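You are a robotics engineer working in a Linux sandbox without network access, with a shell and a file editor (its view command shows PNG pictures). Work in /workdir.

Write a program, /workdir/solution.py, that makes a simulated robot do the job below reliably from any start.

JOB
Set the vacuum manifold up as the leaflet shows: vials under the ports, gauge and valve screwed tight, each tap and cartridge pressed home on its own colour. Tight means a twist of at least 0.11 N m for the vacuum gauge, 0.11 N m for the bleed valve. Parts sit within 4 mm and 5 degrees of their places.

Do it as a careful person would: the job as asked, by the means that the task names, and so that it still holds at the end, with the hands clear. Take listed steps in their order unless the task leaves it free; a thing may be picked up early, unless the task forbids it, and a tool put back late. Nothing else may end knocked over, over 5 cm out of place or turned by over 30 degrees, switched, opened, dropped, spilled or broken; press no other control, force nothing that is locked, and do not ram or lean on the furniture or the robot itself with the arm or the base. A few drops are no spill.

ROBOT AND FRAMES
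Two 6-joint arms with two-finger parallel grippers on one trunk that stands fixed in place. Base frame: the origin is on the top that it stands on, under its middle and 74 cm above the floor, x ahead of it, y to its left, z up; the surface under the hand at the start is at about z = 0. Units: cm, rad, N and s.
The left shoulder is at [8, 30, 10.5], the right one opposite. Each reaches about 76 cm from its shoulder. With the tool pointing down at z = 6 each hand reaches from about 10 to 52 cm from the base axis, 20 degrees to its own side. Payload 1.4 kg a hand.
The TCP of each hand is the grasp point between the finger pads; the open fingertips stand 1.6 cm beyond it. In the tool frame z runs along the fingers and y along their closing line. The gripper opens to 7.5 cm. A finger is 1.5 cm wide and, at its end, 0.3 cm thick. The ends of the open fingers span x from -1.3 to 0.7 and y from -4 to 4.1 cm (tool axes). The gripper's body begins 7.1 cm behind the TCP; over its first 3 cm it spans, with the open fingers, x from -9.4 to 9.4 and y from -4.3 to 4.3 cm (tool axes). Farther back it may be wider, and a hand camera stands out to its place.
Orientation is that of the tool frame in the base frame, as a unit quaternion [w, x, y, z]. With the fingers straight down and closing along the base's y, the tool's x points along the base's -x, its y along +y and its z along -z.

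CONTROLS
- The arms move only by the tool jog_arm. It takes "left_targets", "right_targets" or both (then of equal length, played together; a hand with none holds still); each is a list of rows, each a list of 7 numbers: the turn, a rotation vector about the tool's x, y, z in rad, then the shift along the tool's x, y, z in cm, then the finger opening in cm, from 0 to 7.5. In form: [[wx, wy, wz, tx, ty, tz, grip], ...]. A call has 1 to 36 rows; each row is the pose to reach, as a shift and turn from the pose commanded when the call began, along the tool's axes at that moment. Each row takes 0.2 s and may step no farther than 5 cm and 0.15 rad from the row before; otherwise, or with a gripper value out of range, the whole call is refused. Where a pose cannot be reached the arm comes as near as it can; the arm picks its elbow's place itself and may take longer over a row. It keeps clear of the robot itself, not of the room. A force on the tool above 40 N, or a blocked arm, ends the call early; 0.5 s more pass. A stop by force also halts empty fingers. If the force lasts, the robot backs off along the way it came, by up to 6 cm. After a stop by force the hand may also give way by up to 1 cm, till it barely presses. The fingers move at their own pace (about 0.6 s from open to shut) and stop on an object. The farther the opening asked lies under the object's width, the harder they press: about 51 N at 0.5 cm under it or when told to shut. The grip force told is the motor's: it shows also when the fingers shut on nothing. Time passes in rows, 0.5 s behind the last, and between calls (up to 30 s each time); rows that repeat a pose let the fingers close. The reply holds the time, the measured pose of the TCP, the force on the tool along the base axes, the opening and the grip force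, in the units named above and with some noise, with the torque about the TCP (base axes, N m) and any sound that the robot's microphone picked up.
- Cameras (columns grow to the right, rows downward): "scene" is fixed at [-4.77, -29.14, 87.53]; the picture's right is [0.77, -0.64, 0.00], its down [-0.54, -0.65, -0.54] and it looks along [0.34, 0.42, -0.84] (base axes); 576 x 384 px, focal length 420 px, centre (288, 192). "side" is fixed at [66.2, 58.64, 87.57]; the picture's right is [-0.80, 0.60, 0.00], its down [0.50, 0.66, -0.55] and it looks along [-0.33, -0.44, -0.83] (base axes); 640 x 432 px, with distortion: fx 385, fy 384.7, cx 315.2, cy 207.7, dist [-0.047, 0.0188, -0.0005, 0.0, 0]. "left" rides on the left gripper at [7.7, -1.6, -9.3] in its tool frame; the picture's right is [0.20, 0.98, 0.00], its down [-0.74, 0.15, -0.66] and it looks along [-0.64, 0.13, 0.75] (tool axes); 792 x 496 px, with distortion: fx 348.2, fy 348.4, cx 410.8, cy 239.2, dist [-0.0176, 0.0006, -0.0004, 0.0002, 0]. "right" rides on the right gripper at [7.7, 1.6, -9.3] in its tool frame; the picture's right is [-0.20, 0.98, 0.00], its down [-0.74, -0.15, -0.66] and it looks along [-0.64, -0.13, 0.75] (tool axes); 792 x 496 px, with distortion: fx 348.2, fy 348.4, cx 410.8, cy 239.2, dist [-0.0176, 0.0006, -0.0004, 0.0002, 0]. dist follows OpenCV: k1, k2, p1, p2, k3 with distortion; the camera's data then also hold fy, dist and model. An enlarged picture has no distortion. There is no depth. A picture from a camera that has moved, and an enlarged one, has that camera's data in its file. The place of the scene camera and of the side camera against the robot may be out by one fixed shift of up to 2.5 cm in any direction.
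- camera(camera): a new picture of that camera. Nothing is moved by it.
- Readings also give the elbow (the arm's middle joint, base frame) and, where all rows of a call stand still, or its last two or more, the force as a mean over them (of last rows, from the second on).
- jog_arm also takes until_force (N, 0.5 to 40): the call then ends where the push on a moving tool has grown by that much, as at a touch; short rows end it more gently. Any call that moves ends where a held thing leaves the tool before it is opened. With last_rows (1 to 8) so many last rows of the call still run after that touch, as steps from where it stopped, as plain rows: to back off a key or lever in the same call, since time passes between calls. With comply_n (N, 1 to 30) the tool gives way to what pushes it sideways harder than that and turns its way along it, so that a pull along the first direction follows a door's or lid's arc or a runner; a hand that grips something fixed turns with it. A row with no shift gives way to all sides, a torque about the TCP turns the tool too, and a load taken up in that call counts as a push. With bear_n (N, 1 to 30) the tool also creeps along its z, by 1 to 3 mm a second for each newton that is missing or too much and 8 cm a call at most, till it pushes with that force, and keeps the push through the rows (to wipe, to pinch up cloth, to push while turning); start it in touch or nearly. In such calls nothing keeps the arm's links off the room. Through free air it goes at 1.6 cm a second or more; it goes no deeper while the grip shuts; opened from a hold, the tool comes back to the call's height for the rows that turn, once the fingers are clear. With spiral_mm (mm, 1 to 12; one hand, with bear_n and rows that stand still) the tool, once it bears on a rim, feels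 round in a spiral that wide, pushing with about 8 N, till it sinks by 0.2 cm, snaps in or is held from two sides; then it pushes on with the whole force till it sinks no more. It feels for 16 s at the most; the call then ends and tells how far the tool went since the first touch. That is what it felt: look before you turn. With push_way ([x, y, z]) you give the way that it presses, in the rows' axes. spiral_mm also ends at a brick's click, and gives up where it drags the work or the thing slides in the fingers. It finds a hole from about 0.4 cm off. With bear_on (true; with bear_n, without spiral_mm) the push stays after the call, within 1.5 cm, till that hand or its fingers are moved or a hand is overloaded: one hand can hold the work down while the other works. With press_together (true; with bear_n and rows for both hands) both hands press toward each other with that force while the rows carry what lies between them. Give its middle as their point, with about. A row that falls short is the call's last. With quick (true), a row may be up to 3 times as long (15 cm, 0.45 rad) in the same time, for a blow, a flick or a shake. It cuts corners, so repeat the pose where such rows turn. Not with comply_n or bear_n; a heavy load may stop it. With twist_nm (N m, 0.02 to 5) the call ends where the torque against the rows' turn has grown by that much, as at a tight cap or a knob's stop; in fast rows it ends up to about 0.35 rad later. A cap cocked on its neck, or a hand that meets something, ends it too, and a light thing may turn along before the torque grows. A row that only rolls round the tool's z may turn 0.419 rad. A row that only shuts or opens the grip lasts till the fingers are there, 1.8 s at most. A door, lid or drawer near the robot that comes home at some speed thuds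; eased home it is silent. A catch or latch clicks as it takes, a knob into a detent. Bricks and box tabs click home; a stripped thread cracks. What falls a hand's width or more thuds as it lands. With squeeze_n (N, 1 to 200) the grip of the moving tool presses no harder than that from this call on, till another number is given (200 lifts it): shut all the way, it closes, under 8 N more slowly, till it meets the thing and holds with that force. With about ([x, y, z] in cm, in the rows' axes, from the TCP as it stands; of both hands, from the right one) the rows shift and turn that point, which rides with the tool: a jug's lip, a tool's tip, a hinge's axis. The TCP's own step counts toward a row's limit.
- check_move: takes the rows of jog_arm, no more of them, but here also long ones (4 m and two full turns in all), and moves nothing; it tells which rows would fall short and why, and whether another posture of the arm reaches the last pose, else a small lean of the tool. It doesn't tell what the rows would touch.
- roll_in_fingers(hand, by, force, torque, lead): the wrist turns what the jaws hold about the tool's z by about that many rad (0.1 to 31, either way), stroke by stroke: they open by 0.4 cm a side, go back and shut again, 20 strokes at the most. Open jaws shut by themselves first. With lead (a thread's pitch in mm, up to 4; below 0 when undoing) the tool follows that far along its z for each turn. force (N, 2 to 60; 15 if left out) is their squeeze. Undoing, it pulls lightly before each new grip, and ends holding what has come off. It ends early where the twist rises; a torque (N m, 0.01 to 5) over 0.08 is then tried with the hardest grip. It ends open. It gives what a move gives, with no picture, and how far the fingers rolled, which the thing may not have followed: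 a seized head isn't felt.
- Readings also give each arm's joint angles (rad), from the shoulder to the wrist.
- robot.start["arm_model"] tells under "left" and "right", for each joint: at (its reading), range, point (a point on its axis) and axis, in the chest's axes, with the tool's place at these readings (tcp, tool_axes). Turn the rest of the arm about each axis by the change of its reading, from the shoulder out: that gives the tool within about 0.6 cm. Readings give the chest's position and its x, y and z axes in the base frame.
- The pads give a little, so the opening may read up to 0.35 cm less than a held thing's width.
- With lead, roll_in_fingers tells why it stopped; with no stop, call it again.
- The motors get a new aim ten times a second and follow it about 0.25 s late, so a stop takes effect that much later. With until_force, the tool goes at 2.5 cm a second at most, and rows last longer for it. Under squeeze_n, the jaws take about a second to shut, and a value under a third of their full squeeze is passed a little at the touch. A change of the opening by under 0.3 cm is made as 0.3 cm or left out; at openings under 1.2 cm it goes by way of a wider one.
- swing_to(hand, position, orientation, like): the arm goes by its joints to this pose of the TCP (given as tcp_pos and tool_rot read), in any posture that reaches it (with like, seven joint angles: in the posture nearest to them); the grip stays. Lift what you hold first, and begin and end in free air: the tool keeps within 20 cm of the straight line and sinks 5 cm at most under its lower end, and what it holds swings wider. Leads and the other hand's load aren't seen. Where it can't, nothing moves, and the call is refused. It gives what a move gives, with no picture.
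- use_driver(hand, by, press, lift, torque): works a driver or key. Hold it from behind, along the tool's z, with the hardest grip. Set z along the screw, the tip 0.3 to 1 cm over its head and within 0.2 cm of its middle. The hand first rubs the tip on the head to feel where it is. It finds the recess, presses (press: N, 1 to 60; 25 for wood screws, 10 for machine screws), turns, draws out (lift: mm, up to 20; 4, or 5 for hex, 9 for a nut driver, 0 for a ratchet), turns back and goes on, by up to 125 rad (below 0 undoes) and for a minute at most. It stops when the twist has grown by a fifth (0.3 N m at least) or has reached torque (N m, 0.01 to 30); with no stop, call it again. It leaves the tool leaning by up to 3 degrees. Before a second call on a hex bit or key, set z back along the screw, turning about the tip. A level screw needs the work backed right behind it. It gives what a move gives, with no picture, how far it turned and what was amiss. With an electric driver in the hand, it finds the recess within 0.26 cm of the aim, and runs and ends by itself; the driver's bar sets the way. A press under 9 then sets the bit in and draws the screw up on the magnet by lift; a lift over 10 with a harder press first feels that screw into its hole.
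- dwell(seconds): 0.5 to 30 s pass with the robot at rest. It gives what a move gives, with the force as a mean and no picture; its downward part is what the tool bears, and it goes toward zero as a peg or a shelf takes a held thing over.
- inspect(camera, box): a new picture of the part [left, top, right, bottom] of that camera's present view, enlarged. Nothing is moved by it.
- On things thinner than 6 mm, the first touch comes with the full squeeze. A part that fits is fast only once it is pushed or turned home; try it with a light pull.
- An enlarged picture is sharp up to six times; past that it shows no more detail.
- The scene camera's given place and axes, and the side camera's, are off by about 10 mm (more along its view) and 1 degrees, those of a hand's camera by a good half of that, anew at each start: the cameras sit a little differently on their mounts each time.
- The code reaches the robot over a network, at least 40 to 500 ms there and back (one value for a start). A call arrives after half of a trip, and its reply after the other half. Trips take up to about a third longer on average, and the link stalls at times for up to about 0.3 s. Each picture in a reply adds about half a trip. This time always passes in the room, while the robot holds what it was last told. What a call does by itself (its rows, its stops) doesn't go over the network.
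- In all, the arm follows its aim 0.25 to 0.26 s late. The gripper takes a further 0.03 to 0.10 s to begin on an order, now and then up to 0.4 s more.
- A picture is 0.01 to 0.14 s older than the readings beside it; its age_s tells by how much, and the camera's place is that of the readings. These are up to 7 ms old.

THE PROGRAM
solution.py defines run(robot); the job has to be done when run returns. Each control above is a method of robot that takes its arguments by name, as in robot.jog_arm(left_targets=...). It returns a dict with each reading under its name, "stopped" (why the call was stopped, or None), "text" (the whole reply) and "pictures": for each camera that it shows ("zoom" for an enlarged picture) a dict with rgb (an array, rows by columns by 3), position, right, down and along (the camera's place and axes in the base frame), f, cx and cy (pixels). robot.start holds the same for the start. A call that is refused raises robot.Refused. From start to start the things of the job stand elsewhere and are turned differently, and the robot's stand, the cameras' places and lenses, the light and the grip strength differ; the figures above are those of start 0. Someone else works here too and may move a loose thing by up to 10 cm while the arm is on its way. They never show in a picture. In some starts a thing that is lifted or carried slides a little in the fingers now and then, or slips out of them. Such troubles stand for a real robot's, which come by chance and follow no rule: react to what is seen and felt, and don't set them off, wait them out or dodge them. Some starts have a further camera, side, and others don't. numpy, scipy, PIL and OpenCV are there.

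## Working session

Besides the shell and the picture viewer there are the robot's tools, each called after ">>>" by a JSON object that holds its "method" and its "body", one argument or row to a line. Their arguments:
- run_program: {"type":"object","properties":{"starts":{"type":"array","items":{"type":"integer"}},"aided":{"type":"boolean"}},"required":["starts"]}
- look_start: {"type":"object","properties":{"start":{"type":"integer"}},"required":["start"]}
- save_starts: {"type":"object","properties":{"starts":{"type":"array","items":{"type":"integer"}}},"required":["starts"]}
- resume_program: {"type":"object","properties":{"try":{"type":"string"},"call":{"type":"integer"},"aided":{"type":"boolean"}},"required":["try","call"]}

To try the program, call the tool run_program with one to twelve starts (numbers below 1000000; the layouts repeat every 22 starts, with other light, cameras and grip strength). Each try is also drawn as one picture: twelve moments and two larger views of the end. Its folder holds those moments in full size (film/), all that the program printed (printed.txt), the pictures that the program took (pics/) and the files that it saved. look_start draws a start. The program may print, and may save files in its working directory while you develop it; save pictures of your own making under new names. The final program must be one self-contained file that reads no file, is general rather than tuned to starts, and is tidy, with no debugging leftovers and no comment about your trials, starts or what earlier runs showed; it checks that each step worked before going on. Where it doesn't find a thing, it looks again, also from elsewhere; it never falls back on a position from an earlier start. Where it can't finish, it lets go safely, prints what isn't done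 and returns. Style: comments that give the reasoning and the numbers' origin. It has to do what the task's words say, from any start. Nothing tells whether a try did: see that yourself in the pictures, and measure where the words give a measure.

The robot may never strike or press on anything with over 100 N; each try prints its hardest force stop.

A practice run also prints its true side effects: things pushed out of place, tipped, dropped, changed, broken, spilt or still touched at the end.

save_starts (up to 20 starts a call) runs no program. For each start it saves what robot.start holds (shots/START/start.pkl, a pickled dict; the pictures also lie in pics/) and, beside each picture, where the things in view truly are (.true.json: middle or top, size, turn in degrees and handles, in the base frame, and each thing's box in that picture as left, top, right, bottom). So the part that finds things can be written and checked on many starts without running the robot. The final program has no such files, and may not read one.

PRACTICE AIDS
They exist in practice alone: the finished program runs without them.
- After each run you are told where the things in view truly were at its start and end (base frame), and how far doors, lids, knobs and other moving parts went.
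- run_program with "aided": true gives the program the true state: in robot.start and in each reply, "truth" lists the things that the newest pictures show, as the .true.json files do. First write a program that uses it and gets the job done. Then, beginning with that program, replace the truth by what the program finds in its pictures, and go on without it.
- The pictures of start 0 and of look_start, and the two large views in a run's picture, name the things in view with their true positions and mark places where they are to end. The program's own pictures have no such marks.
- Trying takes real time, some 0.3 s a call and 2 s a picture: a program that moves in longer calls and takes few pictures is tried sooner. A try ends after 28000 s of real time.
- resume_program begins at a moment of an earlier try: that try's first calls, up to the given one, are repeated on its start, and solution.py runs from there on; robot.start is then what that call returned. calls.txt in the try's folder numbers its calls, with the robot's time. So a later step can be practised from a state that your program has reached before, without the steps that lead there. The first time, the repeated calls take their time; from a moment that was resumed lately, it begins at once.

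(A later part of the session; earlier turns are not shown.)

```bash
cd /workdir/src; cat m_job.py
```

```text
from l_fit import *  #dev
from harness import save, STATE, Tap  #dev
import traceback  #dev


# ======================================================================================
# Pressing home and screwing tight
# ======================================================================================

HOME = 0.08         # cm. A tap or a cartridge that has not snapped in rests 0.1 to 0.2 cm too high; the cameras tell 0.04.
TWIST = 0.18        # N m beyond the joints' friction: well over the 0.11 asked for, as that friction varies by 0.04
# The jaws slip at a twist of about 0.7 x squeeze x radius, and so cannot strip a thread.
SLIP, MOST_SLIP = 0.26, 0.45


class Fastener(Fitter):
    unheard = 0         # snaps that are missing although everything has been pressed again

    def unlatched(self):
        """How many of the taps and cartridges that count as set are not, going by the snaps and the pops."""
        return sum(t.kind in PRESSED for t in self.built) - self.sounds.snaps + len(self.sounds.pops) - self.unheard

    def has_snapped(self, part):
        """Its own snap was heard, and not that of the tap under it, taking again."""
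        return part.snaps > 0 and self.unlatched() < 0

    def press(self, arm):
        """Push the load till it snaps in. Tell whether it is in its hole; then it is let go, or it might lift the cover.

        It takes at 18 to 25 N, and only if the push is straight. The robot counts an arm that stays wound up so far
        as blocked, so the hard pushes are short. The last ones rock the part, in case it is not as upright as it looks."""
        part, is_in = arm.load, True
        foot, upright, lean = inv(part.grip)[:3, 3], self.aim_for(arm, arm.tool), np.zeros(3)
        pushes = [([8], 0)] + [([force, force, 8], 0) for force in (18, 23, 27, 31)] + [([29, 29, 8], 0.03)] * 4
        part.presses += 1

        def posture(lean):
            return arm.model.solve(shift(apply(arm.tool, foot)) @ pose(rot(lean) @ upright[:3, :3]) @ shift(-foot))[0]

        try:
            for k, (forces, rock) in enumerate(pushes):
                on_rim = k > 3 and self.from_seat(arm)[2] > 0.55
                if self.has_snapped(part) or on_rim or rock and part.snaps:
                    break
                self.check_load(arm)
                snaps = self.sounds.snaps
                with contextlib.suppress(Stopped):
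                    arm.push(forces, foot, posture(lean + rock * rot(k * PI / 2 * EZ) @ EX))
                    lean += 0.5 * np.clip(to_twist(upright @ inv(arm.tool))[:3], -0.03, 0.03) * (rock == 0)
                part.snaps += self.sounds.snaps - snaps
                part.cleared = len(self.sounds.pops) if k > 3 else part.cleared
                log("   press", forces[0], "of", round(arm.strength(arm.q, foot)), self.from_seat(arm), arm.force, "lean", np.degrees(to_twist(arm.tool @ inv(upright))[:3]).round(1), "open", arm.opening, "snaps", part.snaps)  #dev
            with contextlib.suppress(Stopped):
                arm.push([1.5], foot, posture(lean))
            log("   eased", self.from_seat(arm), arm.force)  #dev
            if not self.has_snapped(part):
                sight = self.measure(arm, part)
                is_in = sight.aside < 0.3 and sight.height < 0.5
                part.snaps *= is_in
        finally:
            if is_in:
                self.let_go(arm, upright @ inv(part.grip))
        return is_in

    def review(self):
        """If a push fit has come out, have one stack after the other pressed again, the nearest to the sound first."""
        bases, pops = [self.places[t].base for t in self.built if t is not self.tank], self.sounds.pops
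        suspects = [t for t in self.built if t.kind in PRESSED and t not in bases and t.cleared < len(pops)]
        if self.unlatched() > 0 and suspects:
            self.built.remove(min(suspects, key=lambda t: norm(t.pose[:2, 3] - pops[-1][:2])))
            log("SUSPECT", [t.name for t in suspects if t not in self.built])  #dev
        elif self.unlatched() > 0:
            self.unheard += self.unlatched()

    def arc(self, arm, tool, axis, angles, opening):
        """Postures in which the tool has turned by these angles round an upright axis, and which of them are free."""
        tools = shift(axis) @ turn(EZ, angles) @ shift(-axis) @ tool
        Q, reach = arm.model.solve(tools, 2)
        free = (reach > 0.07) & (arm.model.solve(shift(0, 0, 1) @ tools, 1)[1] > 0.04)
        if free.any():
            free[free] = self.world.room(arm, Q[free], opening, 0.5, [*self.fittings, *self.arms.values()])[0] > 0.3
        return Q, free & (np.abs(np.diff(Q, axis=0, prepend=Q[:1])).max(1) < 0.4)

    def start_thread(self, arm):
        """Turn the load as far as the grip that brought it lets it be turned, so that it stands safely."""
        foot = apply(arm.tool, inv(arm.load.grip)[:3, 3])
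        Q, free = self.arc(arm, shift(0, 0, -0.8) @ arm.tool, foot, -0.1 * np.arange(30), arm.opening)
        Q = Q[:np.argmin(np.r_[free, False])]
        try:
            if len(Q):
                arm.follow(Q, False)
            log("   turned", len(Q) * 0.1, self.from_seat(arm), arm.force)  #dev
            arm.push([1], PAD)
        finally:        # the readings are off while the arm twists, but the thread is known to be in its boss
            self.let_go(arm, shift(0, 0, 0.35) @ self.aim_for(arm, arm.tool) @ inv(arm.load.grip))

    def best_stroke(self, part):
        """How far the part can be turned clockwise in one go, and the arm and the grip at the start of that."""
        grips, angles, strokes = GRIPS[part.kind], -0.13 * np.arange(75), []
        M = shift(part.pose[:3, 3])
        for arm, k in itertools.product(self.arms.values(), np.flatnonzero((grips.slants < 1) & (grips.costs < 0.25))):
            free = self.arc(arm, M @ grips.poses[k], M[:3, 3], angles, grips.widths[k] + 1.8)[1]
            for first in np.flatnonzero(free & ~np.r_[False, free[:-1]]):
                count = np.argmin(np.r_[free[first:], False])
                spare = max(count - 24, 0) // 2
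                angle, grip = 0.13 * (count - 2 * spare - 1), turn(EZ, angles[first + spare]) @ grips.poses[k]
                tried = sum(side == arm.side and norm(to_twist(inv(M @ grip) @ tool)[:3]) < 0.3 for side, tool in part.failed)
                strokes.append((np.log(angle + 0.01) - 1.2 * grips.slants[k] - grips.costs[k] - tried, angle, arm, grip))
        if not strokes or max(s[1] for s in strokes) < 0.3:
            raise NoWay(f"there is no room to turn the {part.name}")
        return max(strokes, key=lambda s: s[0])[1:]

    def screw(self, part):
        """Turn a fitting that stands in its boss, stroke by stroke, till it has borne the twist in two grips running."""
        angle, arm, grip = self.best_stroke(part)
        log("   strokes", arm.side, round(angle, 2), np.degrees(angle_between(grip[:3, 2], -EZ)).round())  #dev
        radius = HOLDS[part.kind][0]
        part.width, opening = 2 * radius, 2 * radius + 1.8
        angles = np.linspace(0, -angle, int(angle / 0.12) + 3)
        tools = shift(part.pose[:3, 3]) @ turn(EZ, [0, -angle / 2, -angle]) @ grip
        part.failed.append((arm.side, tools[0]))
        self.reach(arm, shift(0, 0, 2.5) @ tools[0], opening)
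        self.watch(arm, part, tools)
        frictions, slip, passed, borne = [0.07], SLIP, 0, 0
        try:
            for n in range(int(32 / angle) + 8):        # the thread takes 16 to 19 rad
                sight = self.measure(arm, part)
                if not sight.marks:
                    raise Displaced("the manifold is not where it was seen")
                if not sight.found or sight.aside > 0.35 or sight.tilt > 0.2:
                    part.pose = None
                    raise Trouble(f"the {part.name} does not stand in its boss")
                if borne >= 2 and sight.height < 0.13:
                    return self.done(part)
                axis = np.r_[self.places[part].pose[:2, 3], part.pose[2, 3]]
                tool = shift(axis) @ grip
                if n:       # the way back, with open jaws, tells how much of the torque that is read is friction
                    arm.follow(self.arc(arm, tool, axis, angles[:passed][::-1], opening)[0])
                    frictions.append(abs(arm.torque[2]))
                else:
                    arm.move(tool, 0.45)
                arm.settle(tool, PAD, 0.15, 3)
                arm.set_grip(0, slip / (0.007 * radius))
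                if not is_between_jaws(arm, part):
                    raise Trouble(f"the jaws have not shut on the {part.name}")
                # Aiming 0.6 cm too low presses the thread in with about 3 N.
                Q = self.arc(arm, shift(0, 0, -np.clip(2 * sight.height, 0, 0.6)) @ tool, axis, angles, opening)[0]
                # Jaws that slip for long walk off the part, so near the end the twist is read every half radian.
                passed, twists = 0, []
                for piece in np.array_split(Q, int(angle / (0.55 if sight.height < 0.2 else 1.5)) + 1):
                    arm.follow(piece, False)
                    passed, twists = passed + len(piece), twists + [arm.torque[2] - np.median(frictions)]
                    if twists[-1] > TWIST:
                        break
                log("   stroke", n, "slip", round(slip, 2), "open", arm.opening, "twist", np.array(twists), "friction", round(frictions[-1], 2), "force", arm.force)  #dev
                arm.set_grip(opening)
                borne = borne + 1 if twists[-1] > TWIST else 0
                if not borne and sight.height < 0.06 and twists[-1] > 0.4 * TWIST:      # the jaws slip too early
                    slip = min(1.25 * slip, MOST_SLIP)
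            raise Trouble(f"the {part.name} does not get tight")
        finally:
            arm.set_grip(opening)
            if part.pose is not None:
                self.draw_off(arm, part)

    def done(self, part):
        """Note that a part is in its place. What is fast stands exactly on its seat."""
        log("SET", part.name)  #dev
        if part.kind in FASTENED:
            seat = self.places[part].pose
            part.pose = seat @ turn(EZ, yaw_of(inv(seat) @ part.pose))
        self.built.append(part)
        self.manifold_is_fresh = False


# ======================================================================================
# The job
# ======================================================================================

def clearance(grips, M):
    """For each grip on a thing at M, the height of the hand's lowest point, from the side where that is highest."""
    balls, heights = hand_balls("left", round(grips.widths.max() + 0.9, 1)), []
    for tools in M @ grips.turns[:, None] @ grips.poses:
        low = (tools[:, 2, :3] @ balls[:, :3].T + tools[:, 2, 3:] - balls[:, 3] - 0.3 * (balls[:, 3] > 1)).min(1)
        heights.append(np.where(np.abs(tools[:, 2, 1]) < 0.45, low, -9))
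    return np.max(heights, 0)


def releases(thing, grips, rest):
    """For each grip, the pose at which to let a thing go so that it settles into the pose rest, and the cost of that.
    Where the hand would meet the bench first, a part that is to lie is tipped a little or sinks the last millimetres."""
    lies = thing.kind in KINDS and abs(rest[2, 2]) < 0.9
    tips = np.array([0, 0.1, -0.1, 0.2, -0.2, 0.3, -0.3] if lies else [0])
    poses = np.array([shift(0, 0, -foot_height(thing, M)) @ M for M in turn(EY, tips) @ rest])
    rises = np.maximum(0.06 - np.array([clearance(grips, M) for M in poses]), 0)
    costs = np.where(rises < (1 if lies else 0.01), 3 * rises + 6 * np.abs(tips)[:, None], np.inf)
    k = costs.argmin(0)
    return shift(np.outer(rises[k, np.arange(len(k))], EZ)) @ poses[k], costs.min(0)


@functools.cache
def rests_of(thing):
    """Each way to rest on the bench, with the cost of leaving the thing so from each grip, and the grips that take it so."""
    grips = GRIPS[thing.kind]
    sound = np.array([bear_on_waist(thing, grips.turns @ M, width).any() for M, width in zip(grips.poses, grips.widths)])
    return [(rest, releases(thing, grips, rest)[1] + (n > 0), sound & (clearance(grips, rest) > 0))      # the first is the safest
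            for n, rest in enumerate(KINDS[thing.kind].poses if thing.kind in KINDS else [np.eye(4)])]


TANK_SHIFT = 3.6        # cm. The tank may end up to 5 cm from where it stood, and the work nudges it by some millimetres.


class Job(Fastener):
    def __init__(self, robot):
        super().__init__(robot)
        self.tank_is_settled = False

    def weakness(self, arm, part, Q):
        """What it costs if a part that is to be pressed home is held so that the arm cannot press hard."""
        if part.kind not in PRESSED:
            return 0
        return np.clip((36 - arm.strength(Q, PAD)) / 4, 0, 6) + 4 * arm.is_cramped(Q + 26 * arm.wind(Q, PAD))

    def putting(self, arm, part):
        place = self.places[part]
        mouth = apply(place.pose, EZ * place.depth)

        def drawbacks(tools, Q):
            # The hand's own camera has to look down on the place.
            steep = unit(apply(tools, arm.model.mount[:3, 3]) - mouth)[:, 2]
            return np.interp(steep, [0, 0.15, 0.45], [6 if part.kind in KINDS else 2.5, 2.5, 0]) + self.weakness(arm, part, Q)

        return Options(self.world, arm, part, place.pose, False, place.lift, extra=drawbacks)

    def put_costs(self, part):
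        """For each arm, what it costs to set a part in with each grip. Any will do for one that has no place yet."""
        if self.places[part].base not in self.built:
            return {arm: GRIPS[part.kind].costs for arm in self.arms.values()}
        holder, part.holder = part.holder, None
        costs = {arm: self.putting(arm, part).cost + GRIPS[part.kind].costs for arm in self.arms.values()}
        part.holder = holder
        return costs

    def prospects(self, part):
        """As put_costs, but with a grip that does not suit its place the part may be put down and taken anew, twice."""
        costs = self.put_costs(part)
        for _ in range(2):
            best = np.minimum(*costs.values())
            onward = np.min([np.minimum(leaving + best[takes].min(initial=20), 20) for _, leaving, takes in rests_of(part)], 0)
            costs = {arm: np.minimum(cost, onward + 4.5 + 3 * part.regrips + GRIPS[part.kind].costs) for arm, cost in costs.items()}
        return costs

    def plan(self, part, costs=None):
        """The cost, the arm to take the part with, and what each grip will cost later on."""
        costs = costs or self.prospects(part)
        return min(((self.best_grip(arm, part, later).cost, arm, later) for arm, later in costs.items()), key=lambda plan: plan[0])

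    def plan_aside(self, part):
        """As plan, for a part that is only to be put elsewhere."""
        return self.plan(part, {arm: GRIPS[part.kind].costs for arm in self.arms.values()})

    @contextlib.contextmanager
< truncated lines 263-326 >
...0.3, False)
                log("   drawn", (arm.tool - start)[:3, 3], arm.force, arm.opening)  #dev
            drawn = shift((arm.tool - start)[:3, 3] * [1, 1, 0])
            arm.move(drawn @ grasp.tool, 0.3, False)
            before = drawn @ before
        finally:
            tank.pose = before
            arm.set_grip(3.4)
            self.draw_off(arm, tank)
        self.seek_manifold()

    def free_spots(self, part, rest, arms, count):
        """Random level poses on the bench that have room for the part: in reach of these arms, the roomiest more often."""
        P = self.bench_points()
        tank = box(*(span(half + 3) for half in TANK_HALF), (0, TANK_TOP)).moved(self.tank.pose)
        solids = self.world.fixed + self.world.solids([part]) + [tank]
        room = np.min([s.gap(P) - 3 * (s.centre[2] + s.extent[2] > 5) for s in solids], 0)
        size = 12.5 if part.kind not in KINDS else 5.5 if part.kind in ("cartridge", "vial") else 3.5
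        weight = (np.clip(room - size + 1, 0, 4) + 0.4 * (room > 0.3 * size) + 1e-6) * (norm(P, axis=1) > 19)
        for arm in arms:
            far = norm(P[:, :2] - [8, 30 * SIDES[arm.side]], axis=1)
            weight *= np.interp(far, [13, 15, 48, 60], [0.01, 1, 1, 0.01])
        P = RANDOM.choice(P, count, p=weight / weight.sum()) + RANDOM.uniform(-1, 1, (count, 3))
        spots = shift(P * [1, 1, 0]) @ turn(EZ, RANDOM.uniform(-PI, PI, count))
        gap = room_between(solids, apply(spots @ rest, part.balls[:, :3]), part.balls[:, 3], 2)
        return spots[gap > min(0.9 * gap.max(), 1.5)]

    def stage(self, arm):
        """Put the load down where one of the hands can take it in a better grip."""
        part, found = arm.load, []
        part.regrips += 1
        later = self.prospects(part)
        for n, (rest, _, takes) in enumerate(rests_of(part)):
            (released,), (risk,) = releases(part, present_grip(part), rest)
            leasts = {each: cost[takes].min(initial=np.inf) for each, cost in later.items()}
            least, costs = min(leasts.values()), []
            if risk + (n > 0) + least + 2 >= min((f[0] for f in found), default=np.inf):
                continue
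            for spot in self.free_spots(part, rest, {arm, min(leasts, key=lambda each: leasts[each] - 2 * (each is arm))}, 400):
                down = Options(self.world, arm, part, spot @ released, False, 3)
                if np.isfinite(down.cost[0]):
                    again = min((Options(self.world, each, part, spot @ rest, True, 4, takes & (cost < least + 4)).cost + cost).min()
                                for each, cost in later.items())
                    costs.append(down.cost[0] + min(again, least + 10) + 0.02 * norm(spot[:3, 3] - arm.tool[:3, 3]))
                    found.append((costs[-1] + risk + (n > 0), down.tool[0], spot @ rest))
                    good = np.sum(np.array(costs) < least + 6)
                    if good >= 8 or len(costs) >= (40 if good else 120):
                        break
        if not found:
            return self.put_back(arm)
        cost, tool, M = min(found, key=lambda f: f[0])
        log("stage", part.name, len(found), "cost", round(cost, 1), middle_of(part, M), "slope", round(M[2, 2], 2))  #dev
        self.put_down(arm, tool, M)

    def go_on_with(self, arm, is_due):
        """Set the load in, unless it is not its turn, has missed twice, or is held much worse than it could be."""
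        part = arm.load
        if is_due and part.misses < 2:
            options = self.putting(arm, part)
            cost = options.cost[0]
            if cost < 6 or cost < self.effort(part) + 5 + 3 * part.regrips:
                return self.fit_in(arm, options.tool[0])
        self.stage(arm)

    def fit_in(self, arm, tool):
        part = arm.load
        part.failed.append((arm.side, tool))
        part.misses += 1
        if part.kind in PRESSED:
            self.set_in(arm, tool, self.press)
            return self.accept(arm, part)
        (self.set_in if part.kind in KINDS else self.lower_plate)(arm, tool)
        if part.kind in BOSSES:
            return self.start_thread(arm)
        if part.kind == "vial":     # a push would wedge it beside the lower hole, which it finds by itself
            self.sink(arm, 1.3)
            arm.settle(shift(0, 0, 1.3) @ self.aim_for(arm, tool), inv(part.grip)[:3, 3], 0.1, 2, 0.15, False)
            arm.move(shift(0, 0, 0.25) @ self.aim_for(arm, tool), 0.35, False)
            log("   down", self.from_seat(arm), "force", arm.force)  #dev
        arm.push([0], PAD)
        self.let_go(arm, self.aim_for(arm, arm.tool) @ inv(part.grip))
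        self.accept(arm, part)

    def accept(self, arm, part):
        """Look whether a part that was let go sits in its place."""
        place, sight = self.places[part], self.measure(arm, part)
        if self.has_snapped(part):      # that tells more than the pictures
            return self.done(part)
        if not sight.found:
            self.watch(arm, part, [arm.tool])
            sight = self.measure(arm, part)
        if part.kind in PRESSED:        # without a snap, it takes three hard presses to be sure
            sits = sight.height < 0.3 if part.snaps else part.presses >= 3 and sight.height < HOME
        else:       # a vial's height is hard to see; one that has caught on the rack's middle plate stands 0.8 cm too high
            sits = sight.height < (0.55 if part.kind == "vial" else 0.45)
        if not sight.found and part.kind != "vial":
            part.pose = None
        aside, tilt = (0.4, 0.12) if part.kind in KINDS else (0.9, 0.04)        # a plate is compared with the faint glass
        if part.pose is None or not sits or sight.aside > aside or sight.tilt > tilt:
            raise Trouble(f"the {part.name} does not sit in its place")
        if part.kind not in KINDS:
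            self.move_manifold(flat(*part.pose[:2, 3], yaw_of(part.pose)) @ inv(flat(*place.pose[:2, 3], yaw_of(place.pose))))
        self.done(part)

    def has_entered(self, part):
        """Whether a part that is to be fastened stands in its hole. It may be fast, so it must not be lifted."""
        if part.pose is None or part.kind not in FASTENED:
            return False
        sight = Sight(inv(self.places[part].pose) @ part.pose)
        return self.has_snapped(part) or sight.aside < 0.35 and sight.height < self.places[part].depth + 0.15 and sight.tilt < 0.2

    def fasten(self, part):
        if part.kind in BOSSES:
            return self.screw(part)
        if self.has_snapped(part):
            return self.done(part)
        costs = {arm: np.minimum(cost, 12) for arm, cost in self.put_costs(part).items()}
        arm = min(costs, key=lambda arm: self.best_grip(arm, part, costs[arm], 1).cost)
        self.grasp(arm, part, costs[arm], 1)
        self.watch(arm, part, [arm.tool])
        self.measure(arm, part)
        if self.press(arm):
            self.accept(arm, part)

    def examine(self, part):
        """Look closely at a part that was found near its place, to tell whether it stands in it."""
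        if part.kind in FASTENED and self.places[part].base in self.built \
                and norm(part.pose[:3, 3] - self.places[part].pose[:3, 3]) < 1.5:
            for arm in self.arms.values():
                self.watch(arm, part, [arm.tool])
            for _ in range(2):
                self.measure(self.nearest(part.pose[:3, 3]), part)

    def seek(self, part):
        """Look for a part round where it was last, on the manifold too, and then on the whole bench."""
        bench = self.bench_points()
        lid = apply(self.tank.pose, lattice([-10, -5, 0], [10, 5, 0], 2.5).reshape(-1, 3))
        lid[:, 2] = TANK_TOP + 2 if self.cover in self.built else TANK_FLOOR + RACK_TOP + 0.8
        everywhere = np.vstack([bench, lid])
        areas = [] if part.last_pose is None else [everywhere[norm(everywhere[:, :2] - part.last_pose[:2, 3], axis=1) < 14]]
        for P in areas + [bench]:
            self.pictures = []
            if P is bench:
                for side in SIDES:
                    self.look_over(P, side, 5)
            else:
                self.look_at(P, 3 if part.kind in KINDS else 4, distance=(24, 45) if part.kind in KINDS else (32, 48))
            self.search([part], P, 3 if part.kind in KINDS else 2)
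            if part.pose is not None:
                return self.examine(part)
        raise Trouble(f"the {part.name} was not found")

    def seek_manifold(self):
        """The plate that was last set in shows better than the glass."""
        for arm in self.arms.values():
            if arm.load in (self.rack, self.cover):     # it would hide the view
                self.put_back(arm)
        top = next(t for t in (self.cover, self.rack, self.tank) if t in self.built)
        before, self.pictures = top.pose, []
        P = before[:3, 3] + lattice([-12, -12, 4], [12, 12, 4], 3).reshape(-1, 3)
        self.look_at(P, 4, distance=(32, 48), elevation=(40, 90), but=self.built)
        try:
            self.search([top], P, 2, 0 if top is self.tank else before[2, 3])
        finally:
            now, top.pose = top.pose, before
        if now is None:
            raise Trouble("the manifold was not found")
        # Its ends look alike, but nobody has turned it round.
        self.move_manifold(now @ turn(EZ, PI * (np.cos(yaw_of(now) - yaw_of(before)) < 0)) @ inv(before))
        self.manifold_is_fresh = True

    def loose(self):
        return [t for t in (self.rack, self.cover, *self.parts) if t not in self.built and t.pose is not None]

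    def hemmed_in(self):
        """A part that lies so near the tank that the cover would keep the hands from it."""
        near = [t for t in self.loose() if t.kind in KINDS and min(s.gap(middle_of(t)) for s in self.tank.solids) < 10]
        with self.as_if_set([self.cover]):
            costs = [self.plan_aside(t)[0] for t in near]
        return [t for t, cost in zip(near, costs) if cost > 5 and self.plan_aside(t)[0] < cost - 1.5]

    def advance(self, parts):
        """Do the next thing toward setting these parts in."""
        for arm in self.arms.values():
            if arm.load is not None:
                return self.go_on_with(arm, arm.load in parts)
        if not self.tank_is_settled:
            self.tank_is_settled = True
            return self.make_reachable()
        for part in filter(self.has_entered, parts):
            return self.fasten(part)
        for part in self.hemmed_in() if self.cover in parts else ():
            log("HEMMED", part.name)  #dev
            return self.take(self.plan_aside(part)[1], part, GRIPS[part.kind].costs)
        parts, plans = self.most_pressing(parts), []
        for part in parts:
            if part.pose is not None and not any(plan[0] < 5 for plan in plans):
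                plans.append((*self.plan(part), part))
        if all(np.isinf(plan[0]) for plan in plans):
            for part in parts:
                if part.pose is None:
                    return self.seek(part)
            # What is left lies too close to other things: clear the nearest of these away.
            middle = middle_of(parts[0])
            near = sorted((min(s.gap(middle) for s in t.solids), n, t) for n, t in enumerate(self.loose()) if t is not parts[0])
            plans = [(cost + gap, arm, later, t) for gap, _, t in near[:3] if gap < 9 for cost, arm, later in [self.plan_aside(t)]]
        cost, arm, later, part = min(plans, key=lambda plan: plan[0], default=(np.inf,) * 4)
        if np.isinf(cost):
            name, parts[0].pose = parts[0].name, None       # a new look may show that it lies otherwise
            raise NoWay(f"no grip on the {name}")
        log("PLAN", part.name, round(cost, 1))  #dev
        self.take(arm, part, later)

    def recover(self, trouble):
        for arm in self.arms.values():
            if arm.adrift:
                arm.set_grip(arm.grip)      # for a reading of the jaws at rest
                arm.anchor()
            part = arm.load
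            if part is not None and not is_between_jaws(arm, part):
                part.pose = arm.tool @ inv(part.grip)
                part.holder = arm.load = part.pose = None
                arm.set_grip(min(part.width + 1.5, 7.5))
        if isinstance(trouble, Displaced):
            self.seek_manifold()
        elif isinstance(trouble, (Stopped, NoWay)):        # most often the other arm was too near
            for arm in sorted(self.arms.values(), key=lambda arm: -arm.tool[2, 3]):
                if arm.load is None:
                    self.park(arm)

    def steps(self):
        """In the leaflet's order."""
        if STATE.get("short"):  #dev
            return [self.rack], [self.cover], self.taps[:3], self.cartridges[:3]  #dev
        return [self.rack], self.vials, [self.cover], self.fittings, self.taps, self.cartridges

    def left(self):
        """What is still to be set in, step by step."""
        return [parts for step in self.steps() if (parts := [part for part in step if part not in self.built])]

    def work(self):
        """Go on till all is done, or till 24 moves running have set nothing more in. A part needs two or three."""
        trouble, most, idle = None, 0, 0
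        while self.left() and idle < 24:
            if STATE["clock"] > STATE["until"]:  #dev
                break  #dev
            try:
                save(self, f"s{STATE['calls']}")  #dev
                self.recover(trouble)
                trouble = None
                self.advance(self.left()[0])
            except (Trouble, ValueError, IndexError) as error:      # the latter two from a fit that has broken down
                log("TROUBLE", error if isinstance(error, Trouble) else traceback.format_exc())  #dev
                trouble = error
            self.review()
            most, idle = max(most, len(self.built)), 0 if len(self.built) > most else idle + 1

    def withdraw(self):
        """Put down what is still held, and take both hands clear of the work."""
        for arm in 2 * sorted(self.arms.values(), key=lambda arm: arm.load is not None):
            try:
                self.recover(None)
                if arm.load is not None:
                    self.stage(arm)
                self.park(arm)
            except Trouble as trouble:
                print("While leaving:", trouble)


def run(robot):
    robot = Tap(robot)  #dev
    job = Job(robot)
    try:
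        job.look_round()
        log("missing", [t.name for t in job.world.things.values() if t.pose is None])  #dev
        save(job, "survey")  #dev
        job.work()
    except Trouble as trouble:
        print("Giving up:", trouble)
    except Exception:  #dev
        log(traceback.format_exc())  #dev
    finally:
        job.withdraw()
    left = [part.name for parts in job.left() for part in parts]
    print("Not done: " + ", ".join(left) if left else "The manifold is set up.")
    log("END", left)  #dev
```

```bash
cd /workdir/src; sed -n 260,330p m_job.py
```

```text
        return self.plan(part, {arm: GRIPS[part.kind].costs for arm in self.arms.values()})

    @contextlib.contextmanager
    def as_if_set(self, parts):
        """For a look ahead: these parts are in their places meanwhile."""
        before, built = [(part.pose, part.last_pose) for part in parts], self.built
        for part in parts:
            part.pose, self.built = self.places[part].pose, self.built + [part]
        try:
            yield
        finally:
            self.built = built
            for part, poses in zip(parts, before):
                part.pose, part.last_pose = poses

    def effort(self, part):
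        """What it would cost to set a part in that lay in the open: 1 to 5 where its place is in good reach."""
        return min(cost[rests_of(part)[0][2]].min() for cost in self.prospects(part).values())

    def most_pressing(self, parts):
        """These parts, or the one of them that has to go first because the others would bar the way to its place."""
        if parts[0].kind not in FASTENED:
            return parts
        with self.as_if_set(parts):
            crowded = {part: self.effort(part) for part in parts}
        hard = {part: self.effort(part) for part in parts if crowded[part] > 4.5}
        barred = [part for part in hard if crowded[part] > hard[part] + 1.5]
        return [max(barred, key=hard.get)] if barred else parts

    def worst_effort(self, move):
        """That of the parts at the manifold's ends, were the tank moved so."""
        before, worst = self.tank.pose, 0
        self.tank.pose = move @ before
        with contextlib.ExitStack() as ahead:
            ahead.enter_context(self.as_if_set([self.rack, self.cover]))
            for step in (self.fittings, self.taps, self.cartridges):
                worst = max(worst, self.effort(step[0]), self.effort(step[-1]))
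                ahead.enter_context(self.as_if_set(step))
        self.tank.pose = before
        return worst

    def make_reachable(self):
        """A port next to one arm's foot is too near for that arm and too far for the other. Then the empty tank is drawn
        a little way off by a wall, which is lifted by a hair so that the tank cannot tip."""
        tank, choices = self.tank, []
        present, walls = self.worst_effort(np.eye(4)), unit(GRIPS["tank"].poses[:, :3, 3] * [1, 1, 0])
        for outward in (EX, EY, -EX, -EY) if present > 8 else ():
            way = TANK_SHIFT * tank.pose[:3, :3] @ outward
            swept = apply(shift(np.outer([0.5, 1], way)) @ tank.pose, tank.balls[:, :3])
            if room_between(self.world.fixed + self.world.solids([tank]), swept, tank.balls[:, 3], 1).min() > 0.7:
                costs, effort = np.where(walls @ outward > 0.9, GRIPS["tank"].costs, np.inf), self.worst_effort(shift(way))
                for arm in self.arms.values():
                    grasp = self.best_grip(arm, tank, costs, 2, lambda tools, Q: 99 * (inverse(arm.side, shift(way) @ tools)[1] < 0.07))
                    choices += [(effort + 0.2 * grasp.cost, arm, grasp, way)] * bool(grasp.cost < 20 and effort < present - 1)
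        log("EFFORT", round(present, 1), [(round(c[0], 1), c[1].side, c[3]) for c in choices])  #dev
        if not choices:
            return
        _, arm, grasp, way = min(choices, key=lambda choice: choice[0])
        before, tank.width = tank.pose, grasp.width
        self.reach(arm, shift(0, 0, 3) @ grasp.tool, 3.4)
        try:
            self.close_on(arm, tank, grasp.tool, HOLDS["tank"][3])
            start, aim = arm.tool, shift(EZ) @ grasp.tool
            arm.move(aim, 0.35, False)
            for _ in range(2):      # the second pull makes up for what the arm has given way
                aim = shift((way - (arm.tool - start)[:3, 3]) * [0.9, 0.9, 0]) @ aim
                arm.move(aim, 0.3, False)
                log("   drawn", (arm.tool - start)[:3, 3], arm.force, arm.opening)  #dev
            drawn = shift((arm.tool - start)[:3, 3] * [1, 1, 0])
            arm.move(drawn @ grasp.tool, 0.3, False)
            before = drawn @ before
```

```bash
cd /workdir/src; cat l_fit.py
```

```text
from k_hands import *  #dev


# ======================================================================================
# Setting a part into its place, watched by both hands' cameras
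# ======================================================================================

PRESSED = ("tap", "cartridge")
FASTENED = ("gauge", "valve", *PRESSED)
# The glass shows too faintly to aim a plate within its play of 0.16 cm. So it goes in as a lid goes into a box: one corner
# dips in, slides to the end wall, its long side is let in and slides to the long wall, and then the rest is let in.
# For each stage: how far that corner is past its place, along and across; the two slopes; its height over the rim.
DIP = np.array([[-0.7, -0.7, 0.06, 0.12, 0.7], [-0.7, -0.7, 0.06, 0.12, -0.7], [0.4, -0.7, 0.06, 0.12, -0.7],
                [0.4, -0.7, 0, 0.12, -0.7], [0.15, 0.45, 0, 0.12, -0.7], [0.15, 0.45, 0, 0, -1.1]])
CORNERS = np.array([[10.3 * s, 4.8 * t, 0] for s in (-1, 1) for t in (-1, 1)])


class Displaced(Trouble):
    """The manifold has to be found anew."""


class Place:
    """Where a part belongs: on base, at seat in that thing's frame. marks: the things that show where the seat is.
    Heights above the seat: at depth its foot meets the mouth, and at lift it is free. Lower than inside, and no farther
    aside than play, it has found the hole."""

    def __init__(self, base, seat, inside, play, depth, lift, marks):
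        self.base, self.seat, self.marks = base, seat, marks
        self.inside, self.play, self.depth, self.lift = inside, play, depth, lift

    @property
    def pose(self):
        return self.base.pose @ self.seat


class Sight:
    """A part's pose in its seat's frame, the marks that were seen, and how well each of the two cameras showed it."""

    def __init__(self, offset, marks=(), own=0.0, watcher=0.0):
        self.marks, self.found, self.sure = marks, max(own, watcher) > 0, watcher > 0.45 or own > 0.7
        self.aside, self.height, self.tilt = norm(offset[:2, 3]), offset[2, 3], angle_between(offset[:3, 2], EZ)


# Three twists are unknown: of a part in the jaws, of the manifold, and of the watcher's camera against the holder's.
# x: their mean. P: their covariance. scores: of the fits that have gone into it, by thing and camera.
Belief = collections.namedtuple("Belief", "x P scores")


class Fitter(Hands):
    def __init__(self, robot):
        super().__init__(robot)
        self.built, self.manifold_is_fresh = [self.tank], False
        self.make_places()

    def make_places(self):
        tank, rack, cover = self.tank, self.rack, self.cover
        self.places = {rack: Place(tank, shift(0, 0, TANK_FLOOR), 8.6, 0.9, TANK_TOP - TANK_FLOOR, 10.4, [tank]),
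                       cover: Place(tank, shift(0, 0, TANK_TOP - COVER_UNDER), 1.1, 0.9, COVER_UNDER, 3.5, [tank, rack])}
        for vial, tap, cartridge, port in zip(self.vials, self.taps, self.cartridges, PORTS):
            self.places[vial] = Place(rack, shift(*port, VIAL_SEAT), 3.5, 0.45, RACK_TOP - VIAL_SEAT, 9.5, [rack])
            self.places[tap] = Place(cover, flat(*port, -PI / 2, PORT_TOP - 0.63), 0.42, 0.25, 0.63, 2.1, [cover])
            # A cartridge is so tight that a light touch leaves it in the tap's funnel, which is 0.23 cm wider than its tip.
            self.places[cartridge] = Place(tap, shift(0, 0, 3.58 - 0.85), 0.95, 0.19, 0.85, 2.3, [cover, tap])
        for fitting in self.fittings:       # a thread sinks in so little that its place has to tell
            self.places[fitting] = Place(cover, shift(*BOSSES[fitting.kind], BOSS_TOP - SCREWED_IN), 0.52, 0.2, 0.56, 2.1, [cover])

    def move_manifold(self, move):
        for thing in self.built:
            thing.pose = move @ thing.pose

    def watch(self, arm, part, tools):
        """Bring the other hand to where its camera shows the part's place, while this one goes through these poses."""
        place = self.places[part]
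        if part.kind in KINDS:
            P = apply(place.pose, EZ * place.depth) + np.r_[np.outer([0.25, 0.8, 1.5, 2.2], EZ), circle(0, 0, 0.1, 1.2, 4)[:, :3]]
        else:
            P = apply(self.tank.pose, rectangle(span(11.5), span(6), TANK_TOP + 0.3, 4, 2)[:, :3])
        arm.planned = list(arm.model.solve(np.array(tools))[0])
        own = unit(arm.model.camera(arm.planned[0])[:3, 3] - P.mean(0)) * [1, 1, 0]

        def merit(sides):
            # This hand's camera cannot tell how far along its view a thing lies; the watcher has to, from the side.
            across = np.abs(np.cross(sides, own)[:, 2]) / max(norm(own), 0.3)
            lowest = 0.2 if part.kind in KINDS else 0.45        # only from above does a plate show how it is turned
            return (0.35 + across) * (1 - 0.4 * sides[:, 2] ** 2) * np.clip((sides[:, 2] - lowest) / 0.1 + 1, 0, 1)

        try:
            self.post(arm.mate, P, arm.solids(arm.planned[0]) + self.world.fixed + self.world.opaque([part]), merit)
        finally:
            arm.planned = []

    def believe(self, belief, arm, part, M, thing, picture, far=0.0, pivot=0.0):
        """Narrow a belief down by the fit of one thing to one picture, as a Kalman filter does.
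        M: where the part was thought to be. pivot: start the fit as if the part had turned so far between the pads."""
        (x, P, scores), place = belief, self.places[part]
        start = M if thing is part else thing.pose
        J, to_thing = np.zeros((6, 18)), adjoint(inv(start) @ place.pose)
        J[:, :6] = np.eye(6) * (thing is part)
        J[:, 6:12], J[:, 12:] = to_thing * (thing is not part), to_thing * (picture.side != arm.side)
        expected = start @ from_twist(J @ x)
        # One picture is not to be believed beyond the shapes' own errors: 1 % in depth, 0.015 cm across.
        aim = middle_of(part, M) if thing is part else apply(place.pose, EZ * place.depth)
        ray = aim - picture.pose[:3, 3]
        noise = spread(0.7 if thing.kind in KINDS else 0.15, [0.015, 0.015, 0.008 * norm(ray)])
        S = J @ P @ J.T + covariance_in(start, frame(ray, [0.3, 0.5, 0.1], aim), noise)
        covers = part.holder is arm and thing is not part and part.kind != "vial"
        guess = expected @ part.grip @ shift(PAD) @ turn(EY, pivot) @ shift(-PAD) @ inv(part.grip) if pivot else expected
        result = self.sought(thing, guess, picture, S, far, 0.8 if thing is part else 0.5,
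                             part.shape.placed(M @ from_twist(x[:6])) * covers)
        change = to_twist(inv(expected) @ result.pose)
        surprise = change @ np.linalg.solve(S, change)
        # The farther a fit lies from what was expected, the better it has to be.
        if result.score < 0.3 + min(surprise / 80, 0.2) or result.seen <= 12:
            return belief
        gain = P @ J.T @ np.linalg.inv(S)
        P = P - gain @ (S - np.linalg.inv(np.linalg.inv(S) + result.info)) @ gain.T
        return Belief(x + gain @ change, P, {**scores, (thing, picture.side): result.score})

    def measure(self, arm, part, loose=1.0):
        """Picture the part and its place from both hands, and tell how it stands against its seat."""
        place, held = self.places[part], part.holder is arm
        seat, mouth = place.pose, apply(place.pose, EZ * place.depth)
        M = arm.tool @ inv(part.grip) if held else part.pose
        if part.kind in KINDS:
            view = np.array([mouth, middle_of(part, M), M[:3, 3]])
            own, other = self.close_up(arm, view, 2.5), self.close_up(arm.mate, view, 3.5)
        else:
            own, other = self.eyes.take(arm), self.eyes.take(arm.mate, mouth, 13)
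        M = arm.model.tool(own.q) @ inv(part.grip) if held else M
        P = np.zeros((18, 18))
        P[:6, :6] = covariance_in(np.eye(4), part.grip, IN_JAWS * loose) if held else spread(3, [0.1, 0.1, 0.3])
        P[6:12, 6:12], P[12:, 12:] = spread([0.4, 0.4, 1], [0.25, 0.25, 0.15]) * loose, spread(0.4, 0.25)
        marked = Belief(np.zeros(18), P, {})
        for picture, mark in itertools.product((own, other), place.marks):
            marked = self.believe(marked, arm, part, M, mark, picture, 1.5 * (mark is place.marks[0]))

        def with_part(belief, first, second, *search):
            return self.believe(self.believe(belief, arm, part, M, part, first, *search), arm, part, M, part, second)

        def scores(belief):
            return [belief.scores.get((part, picture.side), 0) for picture in (own, other)]

        best = with_part(marked, own, other)
        # A camera that looks along a part can be taken in. Then the watcher is asked first, with a wider search.
        P = marked.P.copy()
        P[:6, :6] *= 2.5 / loose
        for pivot, enough in ((0, 0.8), (0.15, 0.6), (-0.15, 0.6), (0.3, 0.5), (-0.3, 0.5))[:5 if held else 1]:
            if part.kind in KINDS and min(scores(best)) < enough:
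                again = with_part(marked._replace(P=P), other, own, 1.0, pivot)
                best = again if sum(scores(again)) > sum(scores(best)) + 0.12 else best
        x = best.x
        self.move_manifold(seat @ from_twist(x[6:12]) @ inv(seat))
        if held:
            part.grip = trued(inv(from_twist(x[:6])) @ part.grip)
        else:
            part.pose = M @ from_twist(x[:6])
        offset = inv(place.pose) @ M @ from_twist(x[:6])
        log("   measure", "part", np.array(scores(best)), *(f"{m.kind} {np.array([best.scores.get((m, p.side), 0) for p in (own, other)])}" for m in place.marks), "grip", tw(x[:6]), "base", tw(x[6:12]), "cam", tw(x[12:]), "\n        offset", offset[:3, 3], "tilt", np.degrees(offset[:2, 2]).round(1), "yaw", round(np.degrees(yaw_of(offset)), 1))  #dev
        return Sight(offset, {thing for thing, _ in best.scores} - {part}, *scores(best))

    def aim_for(self, arm, tool):
        """The tool pose that puts the load on its seat. A round part keeps the turn that it has at the pose tool."""
        part = arm.load
        seat = self.places[part].pose
        if part.kind in KINDS:
            seat = seat @ turn(EZ, yaw_of(inv(seat) @ tool @ inv(part.grip)))
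        return seat @ part.grip

    def from_seat(self, arm):
        """Where the load's foot is in the frame of its seat, by the joints' readings."""
        return (inv(self.places[arm.load].pose) @ arm.tool @ inv(arm.load.grip))[:3, 3]

    def line_up(self, arm, tool):
        """Carry the load to just over its place. Returns the tool's pose at the seat, and the rise to the hover."""
        part, place = arm.load, self.places[arm.load]
        self.reach(arm, shift(0, 0, place.lift) @ tool)
        self.check_load(arm)
        hover = shift(0, 0, min(place.lift, place.depth + 1.4))
        self.watch(arm, part, [hover @ tool, tool])
        # It may have slid on the way. These long things would meet the tank before the cameras have told that.
        seen = part.kind not in FASTENED and self.look_at_load(arm)
        for k in range(3):
            tool = self.aim_for(arm, tool)
            if norm(arm.miss(hover @ tool, inv(part.grip)[:3, 3])) > 0.4:
                arm.move(hover @ tool, 0.6)
            sight = self.measure(arm, part)
            self.check_load(arm)
            seen = seen or sight.found or self.look_at_load(arm)
            if sight.marks and seen and sight.aside < 0.5 and sight.tilt < 0.06 and sight.height > place.depth + 0.5:
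                break
            if not sight.marks and k == 0:
                self.watch(arm, part, [hover @ tool, tool])
            elif not sight.marks and (part.kind in KINDS or not self.manifold_is_fresh):
                raise Displaced("the manifold is not where it was seen")
            elif not sight.marks:
                break
        if not seen or self.from_seat(arm)[2] < place.depth + 0.2:
            raise Trouble(f"the {part.name} cannot be held over its place")
        return tool, hover

    def dip(self, arm, corner):
        """The postures that work a plate into the tank, this corner first, and their least room to the joints' limits."""
        place, (s, t) = self.places[arm.load], np.sign(corner[:2])
        x, y, along, across, z = (np.interp(np.arange(21) / 4, np.arange(6), column) for column in DIP.T)
        M = shift(corner + np.c_[s * x, t * y, place.depth + z]) @ pose(rot(np.c_[-t * across, s * along, 0 * z])) @ shift(-corner)
        Q, reach = arm.model.solve(place.pose @ M @ arm.load.grip)
        return np.clip(Q, Q_LOW, Q_HIGH), reach.min()

    def lower_plate(self, arm, tool):
        """Set the rack into the tank, or the cover onto it."""
        plate, place = arm.load, self.places[arm.load]
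        tool, hover = self.line_up(arm, tool)
        for corner in sorted(CORNERS, key=lambda corner: -self.dip(arm, corner)[1])[:3]:
            Q = self.dip(arm, corner)[0]
            arm.move(arm.model.tool(Q[0]), 0.6)
            arm.follow(Q, False)
            self.look_at_load(arm)      # where it has landed on the rim, it has turned in the jaws
            offset = inv(place.pose) @ arm.tool @ inv(plate.grip)
            log("   dip", corner[:2], "reach", round(self.dip(arm, corner)[1], 2), "corners", apply(offset, CORNERS)[:, 2] - place.depth, "at", offset[:2, 3], round(np.degrees(yaw_of(offset)), 1), "force", arm.force)  #dev
            if apply(offset, CORNERS)[:, 2].max() < place.depth - 0.45:
                # It now bears on two walls, and so tells best where the tank stands.
                self.move_manifold(place.pose @ flat(*offset[:2, 3] - 0.1 * np.sign(corner[:2]), yaw_of(offset)) @ inv(place.pose))
                if self.sink(arm, 0):
                    return
            arm.move(hover @ self.aim_for(arm, tool), 0.6, False)
            self.measure(arm, plate)
        self.manifold_is_fresh = False
        raise Displaced(f"the {plate.name} does not go in")

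    def sink(self, arm, lowest):
        """Lower the load that has entered its place, by stages, so that it bears with little force where it catches."""
        foot, caught = inv(arm.load.grip)[:3, 3], 0
        while caught < 3:
            height = max(self.from_seat(arm)[2] - 2.5, lowest)
            aim = shift(0, 0, height - 0.2 * (height == 0)) @ self.aim_for(arm, arm.tool)
            arm.move(aim, 0.45, False)
            self.check_load(arm)
            log("   sink", round(height, 2), self.from_seat(arm), "force", arm.force)  #dev
            if self.from_seat(arm)[2] > height + 0.6:
                caught += 1
                above = shift(0, 0, self.from_seat(arm)[2] + 0.6) @ self.aim_for(arm, arm.tool)
                arm.move(above, 0.45, False)
                arm.settle(above, foot, 0.08, 3, 0.15, False)
            elif height == lowest:
                return True
        return False

    def set_in(self, arm, tool, confirm=lambda arm: True):
        """Lower the load's foot into its hole. confirm: a last test of whether it is there.

        A descent ends about 0.12 cm off and the holes take a part from about 0.2 cm off, so now and then it lands
        on the rim. That does no harm: the cameras tell where it has landed, and it is lifted and lowered again."""
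        part, place = arm.load, self.places[arm.load]
        pops, drift, hindered = len(self.sounds.pops), np.zeros(3), 0
        tool, hover = self.line_up(arm, tool)
        for k in range(8):
            tool, foot = self.aim_for(arm, tool), inv(part.grip)[:3, 3]
            # Should the cameras be wrong alike each time, later tries feel round the aim.
            aim = shift(0.2 * (k > 2) * np.array([np.cos(2.4 * k), np.sin(2.4 * k), 0]) - drift) @ tool
            if k:
                arm.move(hover @ aim, 0.6, False)
            start = arm.settle(hover @ aim, foot, 0.08, 4, 0.15)
            if norm(start[:2]) > 0.4:       # a free arm gets nearer than that: if it fails twice, this grip will not do
                hindered += 1
                log("   hindered", start, arm.force)  #dev
                if hindered < 2:
                    continue
                part.misses += 1
                break
            arm.move(shift(0, 0, place.inside - 0.8) @ aim, 0.35, False)
            drift += 0.4 * (arm.miss(aim, foot) - start - drift) * [1, 1, 0]
            left = self.from_seat(arm)
            log("   peck", k, "start", start, "left", left, "force", arm.force)  #dev
            self.check_load(arm)
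            if part.kind == "vial" and left[2] < place.inside - 0.2:        # it cannot be so low outside its hole
                return
            sight = self.measure(arm, part, 0.5)
            if len(self.sounds.pops) > pops:
                break
            # Where the cameras cannot see the part well, only the last tries are left to chance.
            if sight.height < place.inside and sight.aside < place.play and (sight.sure or k > 3) and confirm(arm):
                return
        arm.move(shift(0, 0, place.lift) @ tool, 0.6, False)
        raise Trouble(f"the {part.name} does not go in")
```

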